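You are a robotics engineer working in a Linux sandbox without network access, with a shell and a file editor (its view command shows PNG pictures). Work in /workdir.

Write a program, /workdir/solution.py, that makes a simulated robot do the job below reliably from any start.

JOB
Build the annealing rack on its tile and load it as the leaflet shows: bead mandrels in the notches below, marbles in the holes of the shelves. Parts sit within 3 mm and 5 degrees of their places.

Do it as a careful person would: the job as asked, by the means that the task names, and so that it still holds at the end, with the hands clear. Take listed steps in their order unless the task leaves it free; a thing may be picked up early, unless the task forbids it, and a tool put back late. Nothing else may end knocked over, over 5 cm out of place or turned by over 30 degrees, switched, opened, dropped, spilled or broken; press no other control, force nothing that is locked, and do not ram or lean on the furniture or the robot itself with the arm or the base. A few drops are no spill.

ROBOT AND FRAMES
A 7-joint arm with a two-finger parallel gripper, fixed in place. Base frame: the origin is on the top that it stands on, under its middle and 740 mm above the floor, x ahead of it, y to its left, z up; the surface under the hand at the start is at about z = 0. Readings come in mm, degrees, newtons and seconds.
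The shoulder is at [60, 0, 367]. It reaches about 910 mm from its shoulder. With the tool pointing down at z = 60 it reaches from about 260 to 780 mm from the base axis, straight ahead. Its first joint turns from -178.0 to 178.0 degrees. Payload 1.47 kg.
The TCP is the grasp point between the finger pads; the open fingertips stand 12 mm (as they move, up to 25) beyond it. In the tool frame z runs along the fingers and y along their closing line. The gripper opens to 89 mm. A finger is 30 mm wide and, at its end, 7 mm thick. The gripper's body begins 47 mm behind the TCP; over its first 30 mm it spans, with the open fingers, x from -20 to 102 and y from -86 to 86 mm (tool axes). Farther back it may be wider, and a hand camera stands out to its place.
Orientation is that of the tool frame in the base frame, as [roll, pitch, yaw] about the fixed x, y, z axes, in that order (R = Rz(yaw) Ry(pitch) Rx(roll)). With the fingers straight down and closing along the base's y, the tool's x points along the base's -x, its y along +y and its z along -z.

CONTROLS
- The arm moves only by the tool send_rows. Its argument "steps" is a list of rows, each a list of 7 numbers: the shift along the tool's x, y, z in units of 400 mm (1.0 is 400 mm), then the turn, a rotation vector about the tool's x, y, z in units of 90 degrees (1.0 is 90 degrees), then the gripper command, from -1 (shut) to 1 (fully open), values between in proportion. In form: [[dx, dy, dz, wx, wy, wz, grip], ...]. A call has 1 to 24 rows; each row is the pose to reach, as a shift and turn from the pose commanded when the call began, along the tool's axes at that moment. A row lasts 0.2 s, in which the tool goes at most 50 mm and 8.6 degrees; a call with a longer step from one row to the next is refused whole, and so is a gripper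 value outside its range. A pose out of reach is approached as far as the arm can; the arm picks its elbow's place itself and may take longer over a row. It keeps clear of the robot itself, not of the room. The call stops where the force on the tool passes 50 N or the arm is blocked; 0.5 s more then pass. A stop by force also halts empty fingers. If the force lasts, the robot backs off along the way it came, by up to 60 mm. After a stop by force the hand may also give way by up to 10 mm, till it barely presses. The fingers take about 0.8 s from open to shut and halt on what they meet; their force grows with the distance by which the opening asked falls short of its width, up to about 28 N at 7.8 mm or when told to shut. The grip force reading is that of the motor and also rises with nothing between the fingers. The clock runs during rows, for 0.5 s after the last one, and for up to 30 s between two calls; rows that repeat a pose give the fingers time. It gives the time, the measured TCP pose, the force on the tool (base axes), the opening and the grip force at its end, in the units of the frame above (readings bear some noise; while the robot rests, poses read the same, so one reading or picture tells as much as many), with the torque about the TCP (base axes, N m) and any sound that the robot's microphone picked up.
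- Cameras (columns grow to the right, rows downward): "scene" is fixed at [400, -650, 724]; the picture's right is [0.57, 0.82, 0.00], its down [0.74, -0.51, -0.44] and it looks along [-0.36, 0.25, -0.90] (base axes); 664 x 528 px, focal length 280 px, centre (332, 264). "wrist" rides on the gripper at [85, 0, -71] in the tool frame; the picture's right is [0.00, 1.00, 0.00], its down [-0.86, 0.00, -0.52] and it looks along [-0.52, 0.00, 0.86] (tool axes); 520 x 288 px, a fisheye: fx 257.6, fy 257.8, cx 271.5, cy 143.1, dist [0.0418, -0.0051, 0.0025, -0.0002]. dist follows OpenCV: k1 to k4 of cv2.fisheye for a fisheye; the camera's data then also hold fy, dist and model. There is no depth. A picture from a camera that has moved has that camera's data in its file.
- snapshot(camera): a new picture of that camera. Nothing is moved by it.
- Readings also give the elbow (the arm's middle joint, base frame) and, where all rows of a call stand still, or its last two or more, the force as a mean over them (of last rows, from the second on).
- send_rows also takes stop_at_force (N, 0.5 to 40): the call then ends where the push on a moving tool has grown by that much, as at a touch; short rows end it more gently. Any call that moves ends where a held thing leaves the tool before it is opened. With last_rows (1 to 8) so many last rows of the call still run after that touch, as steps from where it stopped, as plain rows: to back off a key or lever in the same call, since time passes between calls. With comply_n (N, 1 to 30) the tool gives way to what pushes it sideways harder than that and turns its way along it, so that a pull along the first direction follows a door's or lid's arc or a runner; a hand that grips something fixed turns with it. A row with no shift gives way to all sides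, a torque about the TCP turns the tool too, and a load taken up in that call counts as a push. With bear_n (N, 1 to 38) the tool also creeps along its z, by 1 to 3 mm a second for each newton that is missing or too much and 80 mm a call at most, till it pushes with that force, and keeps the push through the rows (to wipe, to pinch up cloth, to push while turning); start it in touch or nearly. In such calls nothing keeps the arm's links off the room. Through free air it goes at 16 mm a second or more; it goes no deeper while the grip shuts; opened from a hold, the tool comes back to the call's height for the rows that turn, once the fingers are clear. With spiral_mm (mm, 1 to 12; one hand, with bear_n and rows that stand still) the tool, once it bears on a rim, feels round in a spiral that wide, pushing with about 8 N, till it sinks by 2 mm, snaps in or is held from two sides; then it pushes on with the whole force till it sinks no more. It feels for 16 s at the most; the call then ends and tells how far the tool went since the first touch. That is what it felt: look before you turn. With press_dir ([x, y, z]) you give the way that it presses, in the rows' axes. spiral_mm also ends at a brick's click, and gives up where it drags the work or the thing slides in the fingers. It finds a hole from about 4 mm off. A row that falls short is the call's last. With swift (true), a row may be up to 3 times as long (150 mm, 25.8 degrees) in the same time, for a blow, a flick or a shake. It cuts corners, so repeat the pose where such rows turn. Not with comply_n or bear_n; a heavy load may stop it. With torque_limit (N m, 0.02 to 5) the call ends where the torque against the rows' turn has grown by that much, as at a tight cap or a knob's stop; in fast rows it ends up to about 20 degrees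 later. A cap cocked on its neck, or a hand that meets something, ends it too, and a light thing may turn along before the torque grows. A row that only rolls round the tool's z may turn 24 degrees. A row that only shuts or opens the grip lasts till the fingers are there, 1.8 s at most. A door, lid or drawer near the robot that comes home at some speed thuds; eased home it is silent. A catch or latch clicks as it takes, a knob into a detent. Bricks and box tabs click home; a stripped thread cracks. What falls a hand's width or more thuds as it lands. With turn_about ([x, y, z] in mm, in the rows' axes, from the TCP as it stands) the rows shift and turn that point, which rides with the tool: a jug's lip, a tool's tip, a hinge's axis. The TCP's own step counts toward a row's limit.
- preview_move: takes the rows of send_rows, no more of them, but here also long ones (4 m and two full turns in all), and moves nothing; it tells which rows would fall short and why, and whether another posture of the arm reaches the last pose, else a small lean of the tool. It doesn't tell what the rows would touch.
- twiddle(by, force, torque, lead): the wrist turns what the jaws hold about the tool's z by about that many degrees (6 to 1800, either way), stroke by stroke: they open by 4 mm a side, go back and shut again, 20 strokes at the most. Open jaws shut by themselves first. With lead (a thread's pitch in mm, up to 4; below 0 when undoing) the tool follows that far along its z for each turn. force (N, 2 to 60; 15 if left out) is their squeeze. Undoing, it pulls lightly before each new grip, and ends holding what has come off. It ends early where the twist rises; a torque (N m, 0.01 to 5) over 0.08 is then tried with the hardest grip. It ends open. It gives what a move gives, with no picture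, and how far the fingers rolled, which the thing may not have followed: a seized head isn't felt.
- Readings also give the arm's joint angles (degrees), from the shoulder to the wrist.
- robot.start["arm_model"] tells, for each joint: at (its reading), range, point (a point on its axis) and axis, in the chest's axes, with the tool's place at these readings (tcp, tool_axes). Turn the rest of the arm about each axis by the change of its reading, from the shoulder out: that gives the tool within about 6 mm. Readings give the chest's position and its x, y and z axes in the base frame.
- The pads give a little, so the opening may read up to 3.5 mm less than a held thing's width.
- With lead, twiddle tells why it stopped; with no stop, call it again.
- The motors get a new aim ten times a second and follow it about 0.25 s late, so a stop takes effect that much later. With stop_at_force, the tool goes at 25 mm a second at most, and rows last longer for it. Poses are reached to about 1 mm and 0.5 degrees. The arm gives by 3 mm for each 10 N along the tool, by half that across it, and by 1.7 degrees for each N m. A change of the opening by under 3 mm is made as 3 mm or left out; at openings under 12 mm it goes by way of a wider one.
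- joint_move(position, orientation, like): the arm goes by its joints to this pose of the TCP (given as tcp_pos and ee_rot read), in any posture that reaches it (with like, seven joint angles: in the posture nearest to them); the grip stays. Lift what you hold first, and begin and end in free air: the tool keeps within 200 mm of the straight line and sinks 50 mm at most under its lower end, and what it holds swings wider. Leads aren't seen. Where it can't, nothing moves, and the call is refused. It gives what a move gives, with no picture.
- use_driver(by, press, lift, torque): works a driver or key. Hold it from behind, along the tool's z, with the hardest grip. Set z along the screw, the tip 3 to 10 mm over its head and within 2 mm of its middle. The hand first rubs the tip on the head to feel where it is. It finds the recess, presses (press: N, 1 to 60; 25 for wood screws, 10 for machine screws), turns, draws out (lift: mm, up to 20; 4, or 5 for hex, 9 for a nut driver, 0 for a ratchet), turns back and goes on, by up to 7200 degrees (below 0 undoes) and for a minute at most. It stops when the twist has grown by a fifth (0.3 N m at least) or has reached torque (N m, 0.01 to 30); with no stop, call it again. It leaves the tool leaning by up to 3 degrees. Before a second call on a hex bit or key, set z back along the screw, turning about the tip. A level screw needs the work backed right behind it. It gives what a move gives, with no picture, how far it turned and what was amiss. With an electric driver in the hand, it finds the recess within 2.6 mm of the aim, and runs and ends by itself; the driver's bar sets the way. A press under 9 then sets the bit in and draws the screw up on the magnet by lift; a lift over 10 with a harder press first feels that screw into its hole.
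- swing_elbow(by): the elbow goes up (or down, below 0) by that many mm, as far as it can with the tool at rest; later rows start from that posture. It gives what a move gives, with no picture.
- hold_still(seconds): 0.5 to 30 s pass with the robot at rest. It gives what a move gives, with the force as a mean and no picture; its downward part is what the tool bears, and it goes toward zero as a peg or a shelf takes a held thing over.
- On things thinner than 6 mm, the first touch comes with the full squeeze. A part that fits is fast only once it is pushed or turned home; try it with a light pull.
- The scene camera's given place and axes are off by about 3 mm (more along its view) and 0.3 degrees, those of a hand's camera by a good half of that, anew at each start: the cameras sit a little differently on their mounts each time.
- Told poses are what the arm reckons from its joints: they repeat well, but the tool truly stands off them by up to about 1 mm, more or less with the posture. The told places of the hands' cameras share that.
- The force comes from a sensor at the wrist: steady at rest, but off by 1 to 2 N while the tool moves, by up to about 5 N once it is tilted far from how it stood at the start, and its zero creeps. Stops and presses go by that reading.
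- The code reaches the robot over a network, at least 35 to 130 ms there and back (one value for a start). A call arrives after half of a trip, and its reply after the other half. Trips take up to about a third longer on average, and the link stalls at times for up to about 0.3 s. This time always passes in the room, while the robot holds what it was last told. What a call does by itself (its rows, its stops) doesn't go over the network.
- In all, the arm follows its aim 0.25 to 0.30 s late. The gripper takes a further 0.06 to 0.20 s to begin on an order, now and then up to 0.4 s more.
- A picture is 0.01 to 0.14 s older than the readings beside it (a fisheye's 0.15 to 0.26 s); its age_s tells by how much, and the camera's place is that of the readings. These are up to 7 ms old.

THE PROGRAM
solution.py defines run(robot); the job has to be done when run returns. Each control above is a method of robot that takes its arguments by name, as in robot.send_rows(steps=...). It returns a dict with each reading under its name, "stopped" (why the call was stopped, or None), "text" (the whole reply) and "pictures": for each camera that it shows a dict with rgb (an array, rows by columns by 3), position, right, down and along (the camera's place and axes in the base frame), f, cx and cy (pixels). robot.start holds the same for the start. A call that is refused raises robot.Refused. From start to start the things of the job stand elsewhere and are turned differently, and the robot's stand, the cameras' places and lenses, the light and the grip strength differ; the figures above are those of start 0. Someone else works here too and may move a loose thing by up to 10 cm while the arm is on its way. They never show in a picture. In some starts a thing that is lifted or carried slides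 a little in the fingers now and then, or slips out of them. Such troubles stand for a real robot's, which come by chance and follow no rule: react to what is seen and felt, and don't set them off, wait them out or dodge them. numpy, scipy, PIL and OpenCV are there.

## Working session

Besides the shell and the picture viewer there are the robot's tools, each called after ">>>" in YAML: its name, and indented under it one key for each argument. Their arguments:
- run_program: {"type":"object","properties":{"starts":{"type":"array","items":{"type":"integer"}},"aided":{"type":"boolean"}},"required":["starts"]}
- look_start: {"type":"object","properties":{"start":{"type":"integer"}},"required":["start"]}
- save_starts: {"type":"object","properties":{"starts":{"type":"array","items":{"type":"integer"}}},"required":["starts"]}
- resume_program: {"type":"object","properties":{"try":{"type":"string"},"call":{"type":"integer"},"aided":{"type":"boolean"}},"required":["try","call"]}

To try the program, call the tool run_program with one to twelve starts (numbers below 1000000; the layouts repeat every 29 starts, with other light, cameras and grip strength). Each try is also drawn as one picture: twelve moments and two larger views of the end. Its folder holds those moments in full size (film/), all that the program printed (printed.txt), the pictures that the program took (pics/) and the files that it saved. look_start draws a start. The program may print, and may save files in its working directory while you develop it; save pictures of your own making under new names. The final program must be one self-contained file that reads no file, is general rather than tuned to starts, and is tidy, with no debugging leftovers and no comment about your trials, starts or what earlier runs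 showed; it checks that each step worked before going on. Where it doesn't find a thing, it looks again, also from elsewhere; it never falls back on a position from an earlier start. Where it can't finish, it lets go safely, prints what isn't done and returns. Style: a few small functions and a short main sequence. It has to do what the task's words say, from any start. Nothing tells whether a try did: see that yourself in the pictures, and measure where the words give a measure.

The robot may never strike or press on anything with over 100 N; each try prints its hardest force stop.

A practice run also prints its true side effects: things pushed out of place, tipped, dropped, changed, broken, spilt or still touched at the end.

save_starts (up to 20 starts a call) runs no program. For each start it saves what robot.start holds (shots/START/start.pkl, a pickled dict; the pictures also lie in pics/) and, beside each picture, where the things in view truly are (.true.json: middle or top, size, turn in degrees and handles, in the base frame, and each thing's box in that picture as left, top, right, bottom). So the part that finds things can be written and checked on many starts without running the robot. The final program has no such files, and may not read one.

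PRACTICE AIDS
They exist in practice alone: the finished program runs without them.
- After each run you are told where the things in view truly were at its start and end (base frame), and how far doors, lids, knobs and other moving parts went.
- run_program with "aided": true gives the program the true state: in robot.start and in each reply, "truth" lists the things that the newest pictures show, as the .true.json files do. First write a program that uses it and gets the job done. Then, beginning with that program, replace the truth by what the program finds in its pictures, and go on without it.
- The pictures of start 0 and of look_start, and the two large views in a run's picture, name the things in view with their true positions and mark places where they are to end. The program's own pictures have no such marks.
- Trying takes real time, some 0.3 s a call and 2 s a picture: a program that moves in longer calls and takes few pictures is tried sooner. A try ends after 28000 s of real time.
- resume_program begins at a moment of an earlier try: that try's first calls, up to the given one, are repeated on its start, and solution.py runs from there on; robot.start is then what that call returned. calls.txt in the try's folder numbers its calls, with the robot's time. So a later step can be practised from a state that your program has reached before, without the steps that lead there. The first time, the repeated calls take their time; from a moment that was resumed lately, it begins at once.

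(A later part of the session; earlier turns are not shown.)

View /workdir/runs/020_start55/film.png

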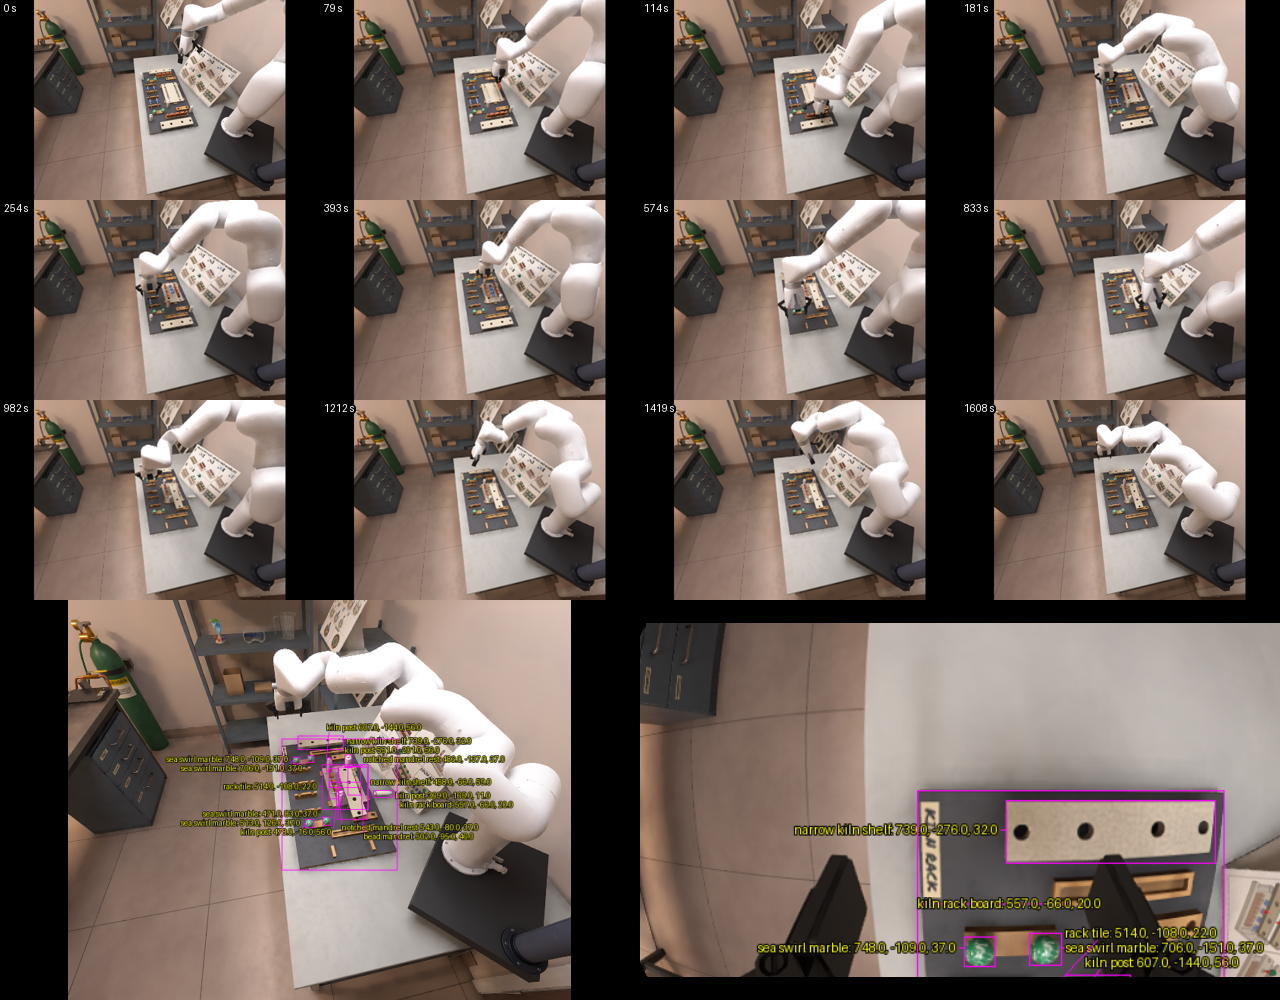

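```bash
cd /workdir && wc -l src/*.py && cat src/a_geom.py src/b_kit.py
```

```text
  184 src/a_geom.py
  217 src/b_kit.py
  309 src/c_vision.py
  216 src/d_arm.py
  212 src/e_bench.py
  204 src/f_plan.py
  189 src/g_job.py
  100 src/z_dev.py
 1631 total
"""Builds the annealing rack on its tile and loads it.

Lengths are in mm and angles in degrees. Poses are 4x4 matrices in the kit's
frame: its origin is on the table under the tile's middle, x runs along the
tile, y toward the leaflet and z up.
"""
import contextlib
import functools
import itertools
from dataclasses import dataclass, field

import cv2
import numpy as np
from scipy import ndimage
from scipy.spatial.transform import Rotation

X, Y, Z = np.eye(3)
inv = np.linalg.inv


# ---------------------------------------------------------------- geometry

def pose(place=(0, 0, 0), turn=(0, 0, 0)):
    """The pose with this origin and this rotation vector."""
    matrix = np.eye(4)
    matrix[:3, :3] = cv2.Rodrigues(np.radians(np.array(turn, float)))[0]
    matrix[:3, 3] = place
    return matrix


def turn(axis, angle):
    return pose(turn=axis * angle)


def turn_of(matrix):
    return Rotation.from_matrix(matrix[:3, :3]).as_rotvec(degrees=True)


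def hand_pose(place, heading, lean=0):
    """Fingers down, the camera toward `heading` and raised by `lean`."""
    return pose(place) @ turn(Z, heading) @ turn(Y, -lean) @ turn(X, 180)


def apply(matrix, points):
    return np.asarray(points) @ matrix[:3, :3].T + matrix[:3, 3]


def unit(vectors):
    return vectors / (np.linalg.norm(vectors, axis=-1, keepdims=True) + 1e-9)


def angle_between(a, b):
    return np.degrees(np.arccos(np.clip(unit(a) @ unit(b), -1, 1)))


def raised(frame, height):
    return pose(Z * height) @ frame


def swung(frame, axis, onto):
    """The frame, turned about its origin by the least turn that takes `axis` onto `onto`."""
    result = frame.copy()
    result[:3, :3] = turn(unit(np.cross(axis, onto)), angle_between(axis, onto))[:3, :3] @ frame[:3, :3]
    return result


def spread(poses, points):
    """The points as carried by each of many poses: (poses, points, 3)."""
    return points @ poses[:, :3, :3].transpose(0, 2, 1) + poses[:, None, :3, 3]


def grid(*ranges):
    return np.stack(np.meshgrid(*ranges, indexing="ij"), -1).reshape(-1, len(ranges))


class Body:
    """A union of solids, each (frame, half sizes, radius about z, radius all round)."""

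    def __init__(self, solids=()):
        self.solids = list(solids)

    def __add__(self, other):
        return Body(self.solids + other.solids)

    def at(self, frame):
        return Body((frame @ solid[0], *solid[1:]) for solid in self.solids)

    def distance(self, points, far=40.0):
        """Signed distance of the points from the body, capped at `far`."""
        flat = np.asarray(points, float).reshape(-1, 3)
        nearest = np.full(len(flat), far)
        low, high = flat.min(0, initial=np.inf) - far, flat.max(0, initial=-np.inf) + far
        for frame, half, corner, ball in self.solids:
            extent = np.abs(frame[:3, :3]) @ half
            if (frame[:3, 3] + extent < low).any() or (frame[:3, 3] - extent > high).any():
                continue
            x, y, z = (np.abs((flat - frame[:3, 3]) @ frame[:3, :3]) - half + ball).T
            side = outside(x + corner, y + corner) - corner
            nearest = np.minimum(nearest, outside(side, z) - ball)
        return nearest.reshape(np.shape(points)[:-1])

    def skin(self, step):
        """Points on the surface of each solid, about `step` apart."""
        points = [np.zeros((0, 3))]
        for frame, half, corner, ball in self.solids:
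            shell = grid(*(np.linspace(-h, h, int(np.ceil(2 * h / step)) + 1) for h in half))
            shell = shell[(np.abs(shell) > half - 1e-6).any(1)]
            if corner:
                shell[:, :2] *= corner / np.maximum(np.linalg.norm(shell[:, :2], axis=1, keepdims=True), corner)
            points.append(apply(frame, unit(shell) * ball if ball else shell))
        return np.vstack(points)


def outside(a, b):
    """Signed distance from the quarter plane where a and b are both negative."""
    return np.sqrt(np.maximum(a, 0) ** 2 + np.maximum(b, 0) ** 2) + np.minimum(np.maximum(a, b), 0)


def box(xs, ys, zs):
    ends = np.array([xs, ys, zs], float)
    return Body([(pose(ends.mean(1)), np.ptp(ends, axis=1) / 2, 0, 0)])


def rod(radius, zs, x=0, y=0):
    return Body([(pose((x, y, np.mean(zs))), np.array([radius, radius, np.ptp(zs) / 2]), radius, 0)])


def ball(radius):
    return Body([(pose(), np.full(3, float(radius)), 0, radius)])


def union(bodies):
    return sum(bodies, Body())


# An outline is an array of samples, each five vectors: a point, the tangent,
# the normals of the two faces that meet there, and three radii. A sample with
# radii lies on the axis of a round surface and stands for its contour.

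def rims(corners, zs, step=8, sharp=True):
    """The edges of a prism. Clockwise corners make it a hole."""
    starts = np.c_[corners, np.zeros(len(corners))]
    sides = np.roll(starts, -1, 0) - starts
    normals = np.cross(unit(sides), Z)
    samples = []
    for start, side, normal, before in zip(starts, sides, normals, np.roll(normals, 1, 0)):
        count = max(1, round(np.linalg.norm(side) / step))
        for share, (z, face) in itertools.product((np.arange(count) + 0.5) / count, zip(zs[::-1], (Z, -Z))):
            samples.append([start + share * side + z * Z, unit(side), normal, face, 0 * X])
        if sharp and len(zs) == 2:
            samples += [[start + z * Z, Z, normal, before, 0 * X] for z in np.linspace(*zs, 5)[1:-1]]
    return np.array(samples)


def oblong(half_x, half_y, x=0, y=0):
    return np.array([(-1, -1), (1, -1), (1, 1), (-1, 1)]) * (half_x, half_y) + (x, y)


def circle(radius, x=0, y=0, count=16):
    angles = np.arange(count) * 2 * np.pi / count
    return np.c_[np.cos(angles), np.sin(angles)] * radius / np.cos(np.pi / count) + (x, y)


def hole_rims(radius, places, zs):
    return np.vstack([rims(circle(radius, *place)[::-1], zs, sharp=False) for place in places])


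def flanks(radius, zs):
    """The two contour lines of a rod along z."""
    return np.array([[z * Z, side * Z, 0 * X, 0 * X, np.full(3, radius)] for z in zs for side in (1, -1)])


def globe(*radii):
    return np.array([[0 * X, unit(way), 0 * X, 0 * X, radii] for way in grid(*[(-1., 0., 1.)] * 3) if way.any()])


def contour(outline, eyes):
    """The outline's points as seen from each eye, and which of them face it."""
    points, tangents, normals, others, radii = outline.transpose(1, 0, 2)
    rays = unit(points - eyes[:, None])
    across = np.cross(tangents, rays)
    facing = np.minimum((rays * normals).sum(-1), (rays * others).sum(-1)) < -0.05
    rounded = (radii[:, 0] > 0) & (np.linalg.norm(across, axis=-1) > 0.2)
    return points + radii * unit(radii * across), facing | rounded


# ---------------------------------------------------------------- the kit

SIDES = (-1, 1)
MAT_TOP, TILE_TOP = 14, 30
TILE_HOLES = [(x, y) for y in (40, -40) for x in (-91, 91)]
NOTCHES = (-54, -18, 18, 54)

TABLE = box((-600, 600), (-283, 517), (-50, 0))
WALL = box((-2000, 2000), (500, 600), (0, 2000))
MAT = box((-310, 310), (-220, 100), (0, MAT_TOP))
TILE = box((-104, 104), (-66, 66), (MAT_TOP, TILE_TOP))
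HOLDERS = union(
    body for s in SIDES for body in (
        box((s * 152, s * 180), (-9, 79), (MAT_TOP, 28)),
        box((s * 152, s * 180), (-179, -91), (MAT_TOP, 25)),
        box((s * 203.5, s * 228.5), (-96.5, 56.5), (MAT_TOP, 25)),
        box((s * 258, s * 298), (-120, 40), (MAT_TOP, 26)),
        box((s * 24, s * 32), (-197, -113), (MAT_TOP, 39)),
        box((s * 108, s * 116), (-197, -113), (MAT_TOP, 39)),
        box((s * 104, s * 117), (-12, 12), (MAT_TOP, 24)),
        box((s * 70, s * 94), (-79, 79), (MAT_TOP, 24))))
FIXTURES = TABLE + MAT + TILE + HOLDERS
ROBOT_STAND = (box((-138, 138), (-136, 218), (58, 100)) + rod(110, (0, 58))
               + rod(68, (100, 430), 60) + rod(45, (100, 1200), -110, 170))

TILE_OUTLINE = np.vstack(
    [rims(oblong(104, 66), [TILE_TOP], 6), hole_rims(6.5, TILE_HOLES, [TILE_TOP])]
    + [rims(oblong(70.7, 6.6, 0, s * 40)[::-1], [TILE_TOP], 5) for s in SIDES])
KIT_OUTLINE = np.vstack(
    [TILE_OUTLINE, rims(oblong(310, 160, 0, -60), [MAT_TOP], 16)]
    + [rims(oblong(14, 44, s * 166, 35), [28]) for s in SIDES]
    + [hole_rims(6.6, [(s * 166, 5), (s * 166, 65)], [28]) for s in SIDES])


@dataclass(eq=False)
class Kind:
    """A kind of thing: its shape and colour, and how it can lie and be held."""
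    name: str
    body: Body
    outline: np.ndarray
    core: np.ndarray          # points that show the thing's own colour
    colour: tuple             # ranges of brightness, red, blue and red + blue
    postures: list            # turns in which it is searched for
    symmetries: list = field(default_factory=lambda: [pose()])
    grips: list = field(default_factory=list)
    homes: list = field(default_factory=list)     # its places in the holders
    goals: list = field(default_factory=list)     # its places in the rack
    sink: float = 0                               # how deep it goes into such a place
    stands: list = field(default_factory=list)    # turns for setting it down (x away from the robot), handiest first
    leeway: tuple = (4, 4, 4)                     # how far off such a place it may seem while the place holds it


@dataclass(eq=False)
class Grip:
    hand: np.ndarray          # the hand's pose in the part's frame
    width: float
    cost: float


def tip_reach(gap):
    """How far the fingertips stand beyond the TCP at this opening."""
    return np.interp(gap, (22, 35, 50, 70, 89), (25.3, 24.7, 22.9, 18.8, 12.4))


def grip(frame, width, lean, depth, cost=0.0):
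    """Fingers closing along the frame's y, their tips `depth` past its origin."""
    hand = frame @ hand_pose((0, 0, 0), 0, lean) @ pose((0, 0, depth - tip_reach(width)))
    return Grip(hand, width, cost)


def corner_depth(lean, below):
    """The depth at which a leaning finger's lowest corner is `below` the grip point."""
    return (below - 15 * abs(np.sin(np.radians(lean)))) / np.cos(np.radians(lean))


def spins(axis, step, end=360):
    return [turn(axis, angle) for angle in np.arange(0, end, step)]


def products(*groups):
    return [np.linalg.multi_dot([pose(), *turns]) for turns in itertools.product(*groups)]


def rest_profile():
    corners = [(-70, -18), (70, -18), (70, 18)]
    for x in NOTCHES[::-1]:
        corners += [(x + 7.5, 18), (x + 2.8, 10), (x + 2.8, 7), (x - 2.8, 7), (x - 2.8, 10), (x - 7.5, 18)]
    return np.array(corners + [(-70, 18)])


UPRIGHT = turn(X, 90)         # a rest's y, which points to its notches, turned up
LYING = turn(Y, 90)           # a rod's z turned level
ROUND = products(spins(Z, 15), spins(X, 180))
LEANS = (0, 15, -15, 30, -30, 45, -45)
FAN = [turn(Z, angle) for angle in LEANS]

REST = Kind(
    "rest",
    box((-70, 70), (-18, 7), (-6, 6)) + union(
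        box(xs, (7, 18), (-6, 6)) for xs in ((-70, -61), (-47, -25), (-11, 11), (25, 47), (61, 70))),
    rims(rest_profile(), (-6, 6), 5),
    grid((-64, -36, 0, 36, 64), (0, 13), [0]),
    ((-4, 1), (0.35, 1.2), (-0.6, -0.12), (0.04, 0.8)),
    products(spins(Z, 6), [turn(X, roll) for roll in (0, 45, 90, -45)]) + products(spins(Z, 15), [LYING]),
    spins(Y, 180),
    [grip(pose((x, 9, 0)) @ inv(UPRIGHT), 12, lean, corner_depth(lean, below), abs(x) / 25 + (10 - below) / 3)
     for x in (0, 36, -36) for lean in LEANS for below in (10, 6)]
    + [grip(pose((x, 0, 0)) @ turn(Z, side), 36, lean, corner_depth(lean, 4.5), 1 + abs(x) / 15)
       for x in (0, 30, -30) for side in (0, 180) for lean in LEANS]
    + [grip(pose((x, 0, 0)) @ turn(Z, side), 36, 0, depth, 6 - depth + abs(x) / 15)
       for x in (0, 25, -25, 48, -48) for side in (0, 180) for depth in (2, 0, -2.3)],
    [pose((s * 216, -20, 35)) @ turn(Z, 90) @ UPRIGHT for s in SIDES],
    [pose((0, y, 37)) @ UPRIGHT for y in (40, -40)], 11,
    [products(spins(Z, 30, 180), [UPRIGHT]), products(FAN, [turn(Z, -90) @ LYING]), products(FAN, spins(Z, 180))])

MANDREL = Kind(
    "mandrel",
    ball(10) + rod(2, (-62, 62)),
    np.vstack([globe(10, 10, 12.6), flanks(2.3, (-22, -19, -16, 16, 19, 22)),
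               flanks(2, [s * z for s in SIDES for z in range(28, 62, 5)]),
               rims(circle(2, count=4), (-62, 62), sharp=False), rims(circle(2.3, count=4), (-24, 24), sharp=False)]),
    grid((-4, 4), (-4, 4), (-5, 0, 5)),
    ((-1.2, 1), (-0.8, -0.1), (0.24, 1.5), (0.1, 1)),
    products(spins(Z, 6, 180), [LYING]),
    ROUND,
    [grip(inv(LYING), 20, lean, 8.5) for lean in LEANS],
    [pose((s * 70, y, 33)) @ LYING for s in SIDES for y in (-130, -180)],
    [pose((x, 0, 46)) @ turn(Z, 90) @ LYING for x in NOTCHES], 12,
    [products(spins(Z, 45, 180), [LYING])],
    (4, 4, 2))

POST = Kind(
    "post",
    rod(11, (-26, 26)) + rod(6, (-36, 36)),
    np.vstack([flanks(11, np.linspace(-23, 23, 10)), flanks(6, (-33, -30, 30, 33)),
               rims(circle(11), (-26, 26), sharp=False), rims(circle(6, count=10), (-36, 36), sharp=False)]),
    np.vstack([grid((-4, 4), (-4, 4), (-20, 0, 20)), [(0, 0, -31), (0, 0, 31)]]),
    ((-0.68, 1), (-0.13, 0.12), (-0.07, 0.2), (0.008, 0.1)),
    [pose()] + products(spins(Z, 12, 180), [LYING]) + products(spins(Z, 20), [turn(Y, 68), turn(Y, 42)]),
    ROUND,
    [grip(pose((0, 0, 12)), 22, lean, 11) for lean in (0, 15, -15, 30, -30)]
    + [grip(pose((0, 0, z)), 22, s * lean, corner_depth(90 - lean, 9), 1 + abs(z - 6) / 10)
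       for z in (6, -2, 14, 22, 30) for s in SIDES for lean in (45, 55, 35, 65, 75, 90) if z < 0.4 * lean - 1]
    + [grip(pose((0, 0, z)), 22, s * lean, corner_depth(90 - lean, below), 4 + abs(z) / 10)
       for z in (0, 10, 18, 30) for s in SIDES for lean, below in ((90, 3.5), (75, 4), (75, 6), (55, 4.5), (45, 5))
       if z < 0.4 * lean - 5]
    + [grip(UPRIGHT @ pose((x, 0, 0), Z * skew), 72, 0, depth, 7 - depth / 2 + abs(x) / 4 + abs(skew) / 3)
       for x in (0, 4, -4, 9, -9) for depth in (8, 4) for skew in (0, 8, -8, 16, -16)],
    [pose((s * 166, y, 54)) for s in SIDES for y in (5, 65)],
    [pose((x, y, 56)) for x, y in TILE_HOLES], 10,
    [[pose()], products(FAN[:3], [LYING])])

SHELF = Kind(
    "shelf",
    box((-103, 103), (-25, 25), (-6, 6)),
    np.vstack([rims(oblong(103, 25), (-6, 6)), hole_rims(6.6, [(-91, 0), (91, 0)], (-6, 6)),
               hole_rims(7.3, [(-36, 0), (36, 0)], (-6, 6))]),
    grid(np.linspace(-95, 95, 5), (-17, 17), [4]),
    ((-0.6, 1), (-0.09, 0.1), (-0.1, 0.08), (-0.05, 0.05)),
    spins(Z, 4, 180),
    products(spins(Z, 180), spins(X, 180)),
    [grip(pose((x, 0, 0), X * s * roll), 50, lean, corner_depth(lean, below), abs(x) / 10 + roll / 2 + cost)
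     for x in (0, 25, -25) for lean in LEANS[:5] for s in SIDES
     for roll, below, cost in ((0, 13, 0), (0, 4, 3), (8, 11, 0), (13.5, 8, 0), (17, 6.5, 2)) if roll or s > 0],
    [pose((s * 278, -40, 32)) @ turn(Z, 90) for s in SIDES],
    [pose((0, y, 88)) for y in (40, -40)], 10,
    [spins(Z, 90, 180)])

MARBLE = Kind(
    "marble",
    ball(14),
    globe(14, 14, 14),
    grid((-6, 6), (-6, 6), (-6, 6)),
    ((-1.2, 1), (-1.5, -0.15), (-0.35, 0.1), (-2, -0.14)),
    [pose()],
    products(spins(Z, 15), [turn(Y, lean) for lean in LEANS]),
    [grip(pose(), 28, 0, depth, 8 - depth) for depth in (8, 5)],
    [pose((s * 166, y, 37)) for s in SIDES for y in (-105, -165)],
    [pose((s * 36, y, 105.3)) for y in (40, -40) for s in SIDES], 2)

LEAFLET = Kind(
    "leaflet",
    box((-211, 211), (-8, 298), (-150, 0)),
    rims(oblong(210, 148.5, 0, 148.5), [0], 10),
    np.vstack([grid(np.linspace(-204, 204, 15), [4], [0]), grid((-206, 206), (20, 50, 80), [0])]),
    ((-0.4, 1), (-0.04, 0.06), (-0.02, 0.1), (0.02, 0.11)),
    [turn(Z, yaw) @ turn(X, 60) for yaw in range(-30, 31, 2)])

PARTS = (REST, MANDREL, POST, SHELF, MARBLE)


def hand_body(gap):
    """The fingers and the rest of the hand at this opening, in the tool's frame."""
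    inner, tip = gap / 2, tip_reach(gap)
    fingers = union(
        body for s in SIDES for body in (
            box((-15, 15), (s * inner, s * (inner + 7)), (tip - 7, tip)),
            box((-15, 15), (s * inner, s * (inner + 10)), (tip - 16, tip - 7)),
            box((-15, 15), (s * inner, s * (inner + 13)), (tip - 42, tip - 16))))
    links = union(
        body for s in SIDES for body in (
            box((-17, 17), (s * inner, s * (inner + 22)), (tip - 56, tip - 40)),
            box((-17, 17), (s * inner, s * (inner + 37)), (tip - 70, tip - 54)),
            box((-10, 10), (s * inner, s * (55 + 0.36 * gap)), (tip - 95, tip - 66))))
    housing = (box((-22, 22), (-54, 54), (-150, -47)) + union(rod(38, (-150, -80), 0, s * 12) for s in SIDES)
               + box((-62, -38), (-18, 18), (-128, -85)) + rod(44, (-260, -150))
               + box((38, 95), (-7, 7), (-140, -95))
               + box((-15, 15), (-15, 15), (-30, 1)).at(pose((85, 0, -71)) @ turn(Y, -31)))
    return fingers, links + housing


@functools.cache
def hand_skin(gap):
    fingers, rest = hand_body(gap)
    return fingers.skin(5), rest.skin(12)
```

```bash
cd /workdir && cat src/c_vision.py
```

```text
# ---------------------------------------------------------------- vision

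GLARE = (0, 0.03)             # the colour taken for overexposed pixels: that of any pale thing


def camera_pose(picture):
    matrix = pose(picture["position"])
    axes = np.transpose([picture[key] for key in ("right", "down", "along")])
    matrix[:3, :3] = Rotation.from_matrix(axes).as_matrix()
    return matrix


def tones_of(rgb):
    """Log brightness, and log ratios of red and of blue to green."""
    red, green, blue = cv2.split(np.log(cv2.GaussianBlur(rgb.astype(np.float32), (0, 0), 1.0) + 2))
    return np.dstack([green - np.percentile(green, 85), red - green, blue - green])


class View:
    """A picture with its camera's pose and whatever of the hand it shows."""

    def __init__(self, picture, camera, hand=Body(), white=(0, 0, 0)):
        self.picture, self.camera = picture, camera
        self.focal, self.centre = (picture["f"], picture.get("fy", picture["f"])), (picture["cx"], picture["cy"])
        self.smooth = cv2.GaussianBlur(picture["rgb"].astype(np.float32), (0, 0), 0.7)
        self.tones = tones_of(picture["rgb"]) - np.float32(white)
        self.tones[(self.smooth > (248, 200, 160)).all(-1), 1:] = GLARE
        self.clear = np.zeros(self.smooth.shape[:2], np.uint8)
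        self.clear[3:-3, 8:-8] = 1
        self.maps = {}
        self.mask(hand)

    @property
    def eye(self):
        return self.camera[:3, 3]

    def bend(self, angle):
        """How far from the picture's centre a ray at this angle lands, in focal lengths."""
        if self.picture.get("model") == "fisheye":
            return angle * np.polyval([*self.picture["dist"][::-1], 1], angle * angle)
        return np.tan(angle)

    def project(self, points, camera=None):
        camera = self.camera if camera is None else camera
        local = (points - camera[:3, 3]) @ camera[:3, :3]
        radius = np.hypot(local[..., 0], local[..., 1]) + 1e-9
        bent = self.bend(np.minimum(np.arctan2(radius, local[..., 2]), 1.5))
        return local[..., :2] * (bent / radius)[..., None] * self.focal + self.centre

    def mask(self, body):
        """Leaves out the pixels that look at the body."""
        rows, columns = self.clear.shape
        flat = (grid(np.arange(rows), np.arange(columns))[:, ::-1] - self.centre) / self.focal
        angles = np.linspace(0, 1.5, 100)
        angle = np.interp(np.linalg.norm(flat, axis=1), self.bend(angles), angles)
        rays = self.camera[:3, :3] @ np.vstack([unit(flat).T * np.sin(angle), np.cos(angle)])
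        for frame, half, _, _ in body.solids:
            eye, ways = apply(inv(frame), self.eye)[:, None], frame[:3, :3].T @ rays + 1e-9
            ends = (-half[:, None] - eye) / ways, (half[:, None] - eye) / ways
            enter, leave = np.minimum(*ends).max(0), np.maximum(*ends).min(0)
            self.clear[((leave > enter) & (enter > 0)).reshape(rows, columns)] = 0

    def index(self, pixels):
        """Row and column of each pixel; all outside fall on the border."""
        rows, columns = self.clear.shape
        whole = np.rint(pixels).astype(int)
        return whole[..., 1].clip(0, rows - 1), whole[..., 0].clip(0, columns - 1)

    def colour_map(self, kind):
        """How well each pixel has the kind's colour, from 0 to 1."""
        if kind not in self.maps:
            light, red, blue = cv2.split(self.tones)
            margins = [np.minimum(tone - low, high - tone) / soft for tone, (low, high), soft in
                       zip((light, red, blue, red + blue), kind.colour, (0.2, 0.03, 0.03, 0.02))]
            self.maps[kind] = np.clip(np.min(margins, 0) + 0.5, 0, 1)
        return self.maps[kind]

    def edge_map(self):
        """For eight directions, how surely an edge runs that way near each pixel."""
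        if "edges" not in self.maps:
            dy, dx = np.gradient(cv2.GaussianBlur(self.smooth, (0, 0), 0.6), axis=(0, 1))
            total = (dx * dx + dy * dy).sum(-1)
            layers = []
            for angle in np.arange(8) * np.pi / 8:
                across = ((dy * np.cos(angle) - dx * np.sin(angle)) ** 2).sum(-1)
                sure = (across / (total + 1e-3)) ** 3 * across / (across + 25)
                layers.append(cv2.GaussianBlur(cv2.dilate(sure, np.ones((2, 2))), (0, 0), 1.0))
            self.maps["edges"] = np.dstack(layers)
        return self.maps["edges"]

    def sees(self, points, own, others):
        """Which points are in the picture and hidden neither by their own body nor by others."""
        steps = np.array([1.5, 3, 5, 8, 12, 16, 21, 27, 34, 42, 50, 60, 70, 82, 95])
        rays = points[:, None] + unit(self.eye - points)[:, None] * steps[:, None]
        return ((self.clear[self.index(self.project(points))] > 0)
                & (own.distance(rays, 2) > -0.3).all(1)
                & (others.distance(rays, 2) > np.minimum(steps / 8 - 0.5, 1.2)).all(1))

    def match(self, outline, frame, own, others, reach):
        """Finds the edge near each visible outline point, up to `reach` pixels off.

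        Gives the points (in their own frame), the normals in the picture, the
        pixels found and a weight that is near 0 where there is no edge."""
        points, facing = (a[0] for a in contour(outline, apply(inv(frame), self.eye)[None]))
        facing[facing] = self.sees(apply(frame, points[facing]), own.at(frame), others)
        points, tangents = points[facing], outline[facing, 1]
        pixels = self.project(apply(frame, points))
        normals = unit(self.project(apply(frame, points + 0.2 * tangents)) - pixels)[:, ::-1] * (1, -1)
        if not len(points):
            return points, normals, pixels, np.zeros(0)
        offsets = np.arange(-reach - 1, reach + 1.01, 0.5)
        lines = pixels[:, None] + normals[:, None] * offsets[:, None]
        along = normals[:, None, ::-1] * (1, -1)
        strips = [cv2.remap(self.smooth, np.float32(lines + s * along), None, cv2.INTER_CUBIC) for s in (-1, 0, 1)]
        profile = np.mean(strips, 0)
        slope = np.linalg.norm(profile[:, 2:] - profile[:, :-2], axis=-1)
        left, middle, right = slope[:, :-2], slope[:, 1:-1], slope[:, 2:]
        offsets = offsets[2:-2] + 0.25 * (left - right) / np.minimum(left - 2 * middle + right, -1e-6)
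        sure = np.where((middle >= left) & (middle > right), middle ** 2 / (middle ** 2 + 30), 0)
        best = np.argmax(sure * middle ** 0.25 / (1 + (offsets / reach) ** 2), axis=1)
        chosen = np.arange(len(points)), best
        found = pixels + normals * np.clip(offsets[chosen], -reach, reach)[:, None]
        return points, normals, found, sure[chosen]


def adjust(misses, weights, values, slack, scale):
    """Robust least squares on `misses(values)`, each value held near 0 by its slack."""
    for _ in range(4):
        miss = misses(values)
        slopes = np.transpose([(misses(values + 0.01 * step) - miss) / 0.01 for step in np.eye(len(values))])
        weighted = slopes.T * weights / (1 + (miss / scale) ** 2) ** 2 / max(scale, 1.0) ** 2
        values = values - np.linalg.solve(weighted @ slopes + np.diag(slack ** -2.0),
                                          weighted @ miss + values / slack ** 2)
    return values


def fit(outline, own, guess, views, others, slack, about=None, reaches=(6, 4, 2.5, 1.5)):
    """Moves an outline onto the edges in the views; gives its pose and the share that matched.

    `slack` tells how far it may shift along, and turn about, the axes of the
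    frame `about` (its own if left out). With six more figures the cameras may
    move alike on their mount, and stay so."""
    slack, about = np.array(slack, float), guess if about is None else about
    values, cameras = 0 * slack, [view.camera for view in views]

    def placed(values):
        mount = pose(values[6:9], values[9:]) if len(values) > 6 else pose()
        return about @ pose(values[:3], values[3:6]) @ inv(about) @ guess, [camera @ mount for camera in cameras]

    def misses(values):
        frame, moved = placed(values)
        return np.concatenate([((view.project(apply(frame, points), camera) - found) * normals).sum(1)
                               for view, camera, (points, normals, found, _) in zip(views, moved, matches)])

    frame = guess
    for reach in reaches:
        matches = [view.match(outline, frame, own, others, reach) for view in views]
        weights = np.concatenate([match[3] for match in matches])
        values = adjust(misses, weights, values, slack, reach / 2)
        frame, moved = placed(values)
        for view, camera in zip(views, moved):
            view.camera = camera
    return frame, (weights * np.exp(-misses(values) ** 2 / 1.5)).sum() / (len(weights) + 4)


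def colour_share(kind, poses, views):
    """For each pose, how much of the thing's core has its colour in the views."""
    points = spread(poses, kind.core)
    hits, seen = 0, 0.5
    for view in views:
        index = view.index(view.project(points))
        hits = hits + (view.colour_map(kind)[index] * view.clear[index]).sum(1)
        seen = seen + view.clear[index].sum(1)
    return hits / seen


def edge_share(kind, poses, views, samples):
    """For each pose, how much of the thing's outline lies on edges in the views."""
    outline = np.random.default_rng(0).permutation(kind.outline)[:samples]
    turns = poses[:, :3, :3].transpose(0, 2, 1)
    tangents = outline[:, 1] @ turns
    hits, seen = 0, samples / 10
    for view in views:
        points, facing = contour(outline, (turns @ (view.eye - poses[:, :3, 3])[..., None])[..., 0])
        points = points @ turns + poses[:, None, :3, 3]
        pixels = view.project(points)
        way = view.project(points + tangents) - pixels
        direction = np.rint(np.arctan2(way[..., 1], way[..., 0]) * 8 / np.pi).astype(int) % 8
        index = view.index(pixels)
        facing = facing * view.clear[index]
        hits = hits + (view.edge_map()[(*index, direction)] * facing).sum(1)
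        seen = seen + facing.sum(1)
    return hits / seen


def likeness(kind, poses, views, samples=100):
    return edge_share(kind, poses, views, samples) * colour_share(kind, poses, views)


def climb(kind, start, views, free=np.ones(6)):
    """Improves a rough pose by trying ever smaller changes."""
    random = np.random.default_rng(0)
    swing = 400 / max(np.abs(kind.outline[:, 0]).max(), 30)
    for size in (1, 1, 0.6, 0.6, 0.35, 0.2):
        steps = random.normal(size=(100, 6)) * (random.random((100, 6)) < 0.6) * size * free
        steps[0] = 0
        poses = np.tile(start, (len(steps), 1, 1))
        poses[:, :3, :3] = Rotation.from_rotvec(steps[:, 3:] * swing, degrees=True).as_matrix() @ start[:3, :3]
        poses[:, :3, 3] += steps[:, :3] * (3, 3, 5)
        scores = likeness(kind, poses, views)
        start = poses[scores.argmax()]
    return start, scores.max()


def distinct(poses, scores, count, apart):
    """The best poses that are at least `apart` from each other."""
    chosen = []
    while len(chosen) < count and scores.max(initial=0) > 0:
        chosen.append(poses[scores.argmax()])
        scores = np.where(np.linalg.norm(poses[:, :3, 3] - chosen[-1][:3, 3], axis=1) < apart, 0, scores)
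    return chosen


def best_of(kind, poses, views, count, apart):
    """Sifts many poses by colour first and then, ever more closely, by edges."""
    def in_batches(measure, *options):
        return np.concatenate([np.zeros(0)] + [measure(kind, poses[i:i + 1000], views, *options)
                                               for i in range(0, len(poses), 1000)])

    colours = in_batches(colour_share)
    poses = poses[colours > max(0.3, 0.55 * colours.max(initial=0))]
    poses = poses[np.argsort(-in_batches(edge_share, 24))[:3000]]
    return distinct(poses, in_batches(likeness), count, apart)


def candidates(kind, views, ground, walls):
    """Rough poses in which a thing of this kind may lie on the ground, clear of the walls."""
    step, low = 4, np.array([-640, -440])
    heights = np.zeros((320, 220))
    tops = ground.skin(3)
    cells = np.rint((tops[:, :2] - low) / step).astype(int).clip(0, np.array(heights.shape) - 1)
    np.maximum.at(heights, tuple(cells.T), tops[:, 2])

    def height(places):
        cells = np.rint((places[..., :2] - low) / step).astype(int)
        return heights[cells[..., 0], cells[..., 1]]

    places = grid(np.arange(-500, 501, 5), np.arange(-285, 301, 5), [0.0])
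    places = places[walls.distance(places + 20 * Z) > 8]
    columns = places[:, None] + (height(places)[:, None] + np.arange(2, 45, 8))[..., None] * Z
    hits, seen = 0, 0.3
    for view in views:
        index = view.index(view.project(columns))
        busy = cv2.dilate(view.edge_map().max(-1), np.ones((17, 17))) > 0.35
        hits = hits + (cv2.blur(view.colour_map(kind), (5, 5)) * busy * view.clear)[index]
        seen = seen + view.clear[index]
    places = places[(hits / seen).max(1) > 0.45]
    skin, poses = kind.body.skin(8), []
    for posture in kind.postures:
        points = apply(posture, skin)
        points = points[np.argsort(points[:, 2])[:len(points) // 2:1 + len(points) // 60]]
        batch = np.tile(posture, (len(places), 1, 1))
        batch[:, :3, 3] = places + (height(places[:, None] + points) - points[:, 2]).max(1)[:, None] * Z
        poses.append(batch)
    return best_of(kind, np.concatenate(poses), views, 20, 14)


def kit_in(views):
    """The kit's rough pose in the base frame, by its pattern of colours, and how well that matched."""
    step = 5
    span = np.arange(-1100, 1101, step)
    floor = grid(span, span, [22.0])
    layers = [(MAT, (-0.8, -0.06, 0.16)), (HOLDERS, (-0.3, 0.2, -0.28)), (TILE, (0, 0, 0))]
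    layers += [(kind.body.at(home), tone) for kind, tone in
               ((SHELF, (0, 0, 0)), (MARBLE, (0, -0.35, 0)), (MANDREL, (0, -0.2, 0.5))) for home in kind.homes]
    near = np.arange(-400, 401, step)
    pattern = np.tile(np.float32([0, -0.06, 0.11]), (len(near), len(near), 1))
    for body, tone in layers:
        covered = body.distance(grid(near, near, (12, 22, 32))).reshape(len(near), len(near), 3).min(-1) < 1
        pattern[covered] = tone

    def contrast(tones):
        tones = np.float32(tones * (1, 2, 2))
        return np.clip(cv2.GaussianBlur(tones, (0, 0), 1.5) - cv2.GaussianBlur(tones, (0, 0), 10), -0.4, 0.4)

    scene = 0
    for view in views:
        index = view.index(view.project(floor).reshape(len(span), len(span), 2))
        scene = scene + contrast(np.maximum(view.tones[index], (-1.2, -1, -1))) * view.clear[index][..., None]
    scene = np.float32(scene + np.random.default_rng(0).normal(0, 0.02, scene.shape))
    best, middle = (-1, None), len(near) // 2
    for yaw in np.arange(0, 360, 2.5):
        turned = cv2.warpAffine(contrast(pattern), cv2.getRotationMatrix2D((middle, middle), yaw, 1), pattern.shape[:2])
        _, score, _, (column, row) = cv2.minMaxLoc(cv2.matchTemplate(scene, turned, cv2.TM_CCORR_NORMED))
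        if score > best[0]:
            best = score, pose((span[row + middle], span[column + middle], 0), Z * yaw)
    return best[1]


def leaflet_in(views):
    """The pose of the leaflet, which stands behind the mat."""
    places = grid(np.arange(-200, 201, 6), np.arange(104, 260, 4), [6.0])
    poses = np.tile(LEAFLET.postures, (len(places), 1, 1))
    poses[:, :3, 3] = np.repeat(places, len(LEAFLET.postures), 0)
    fits = [fit(LEAFLET.outline, Body(), guess, views, FIXTURES, (8, 3, 4, 0.3, 2, 1))
            for guess in best_of(LEAFLET, poses, views, 6, 8)]
    return max(fits, key=lambda found: found[1], default=(None, 0))
```

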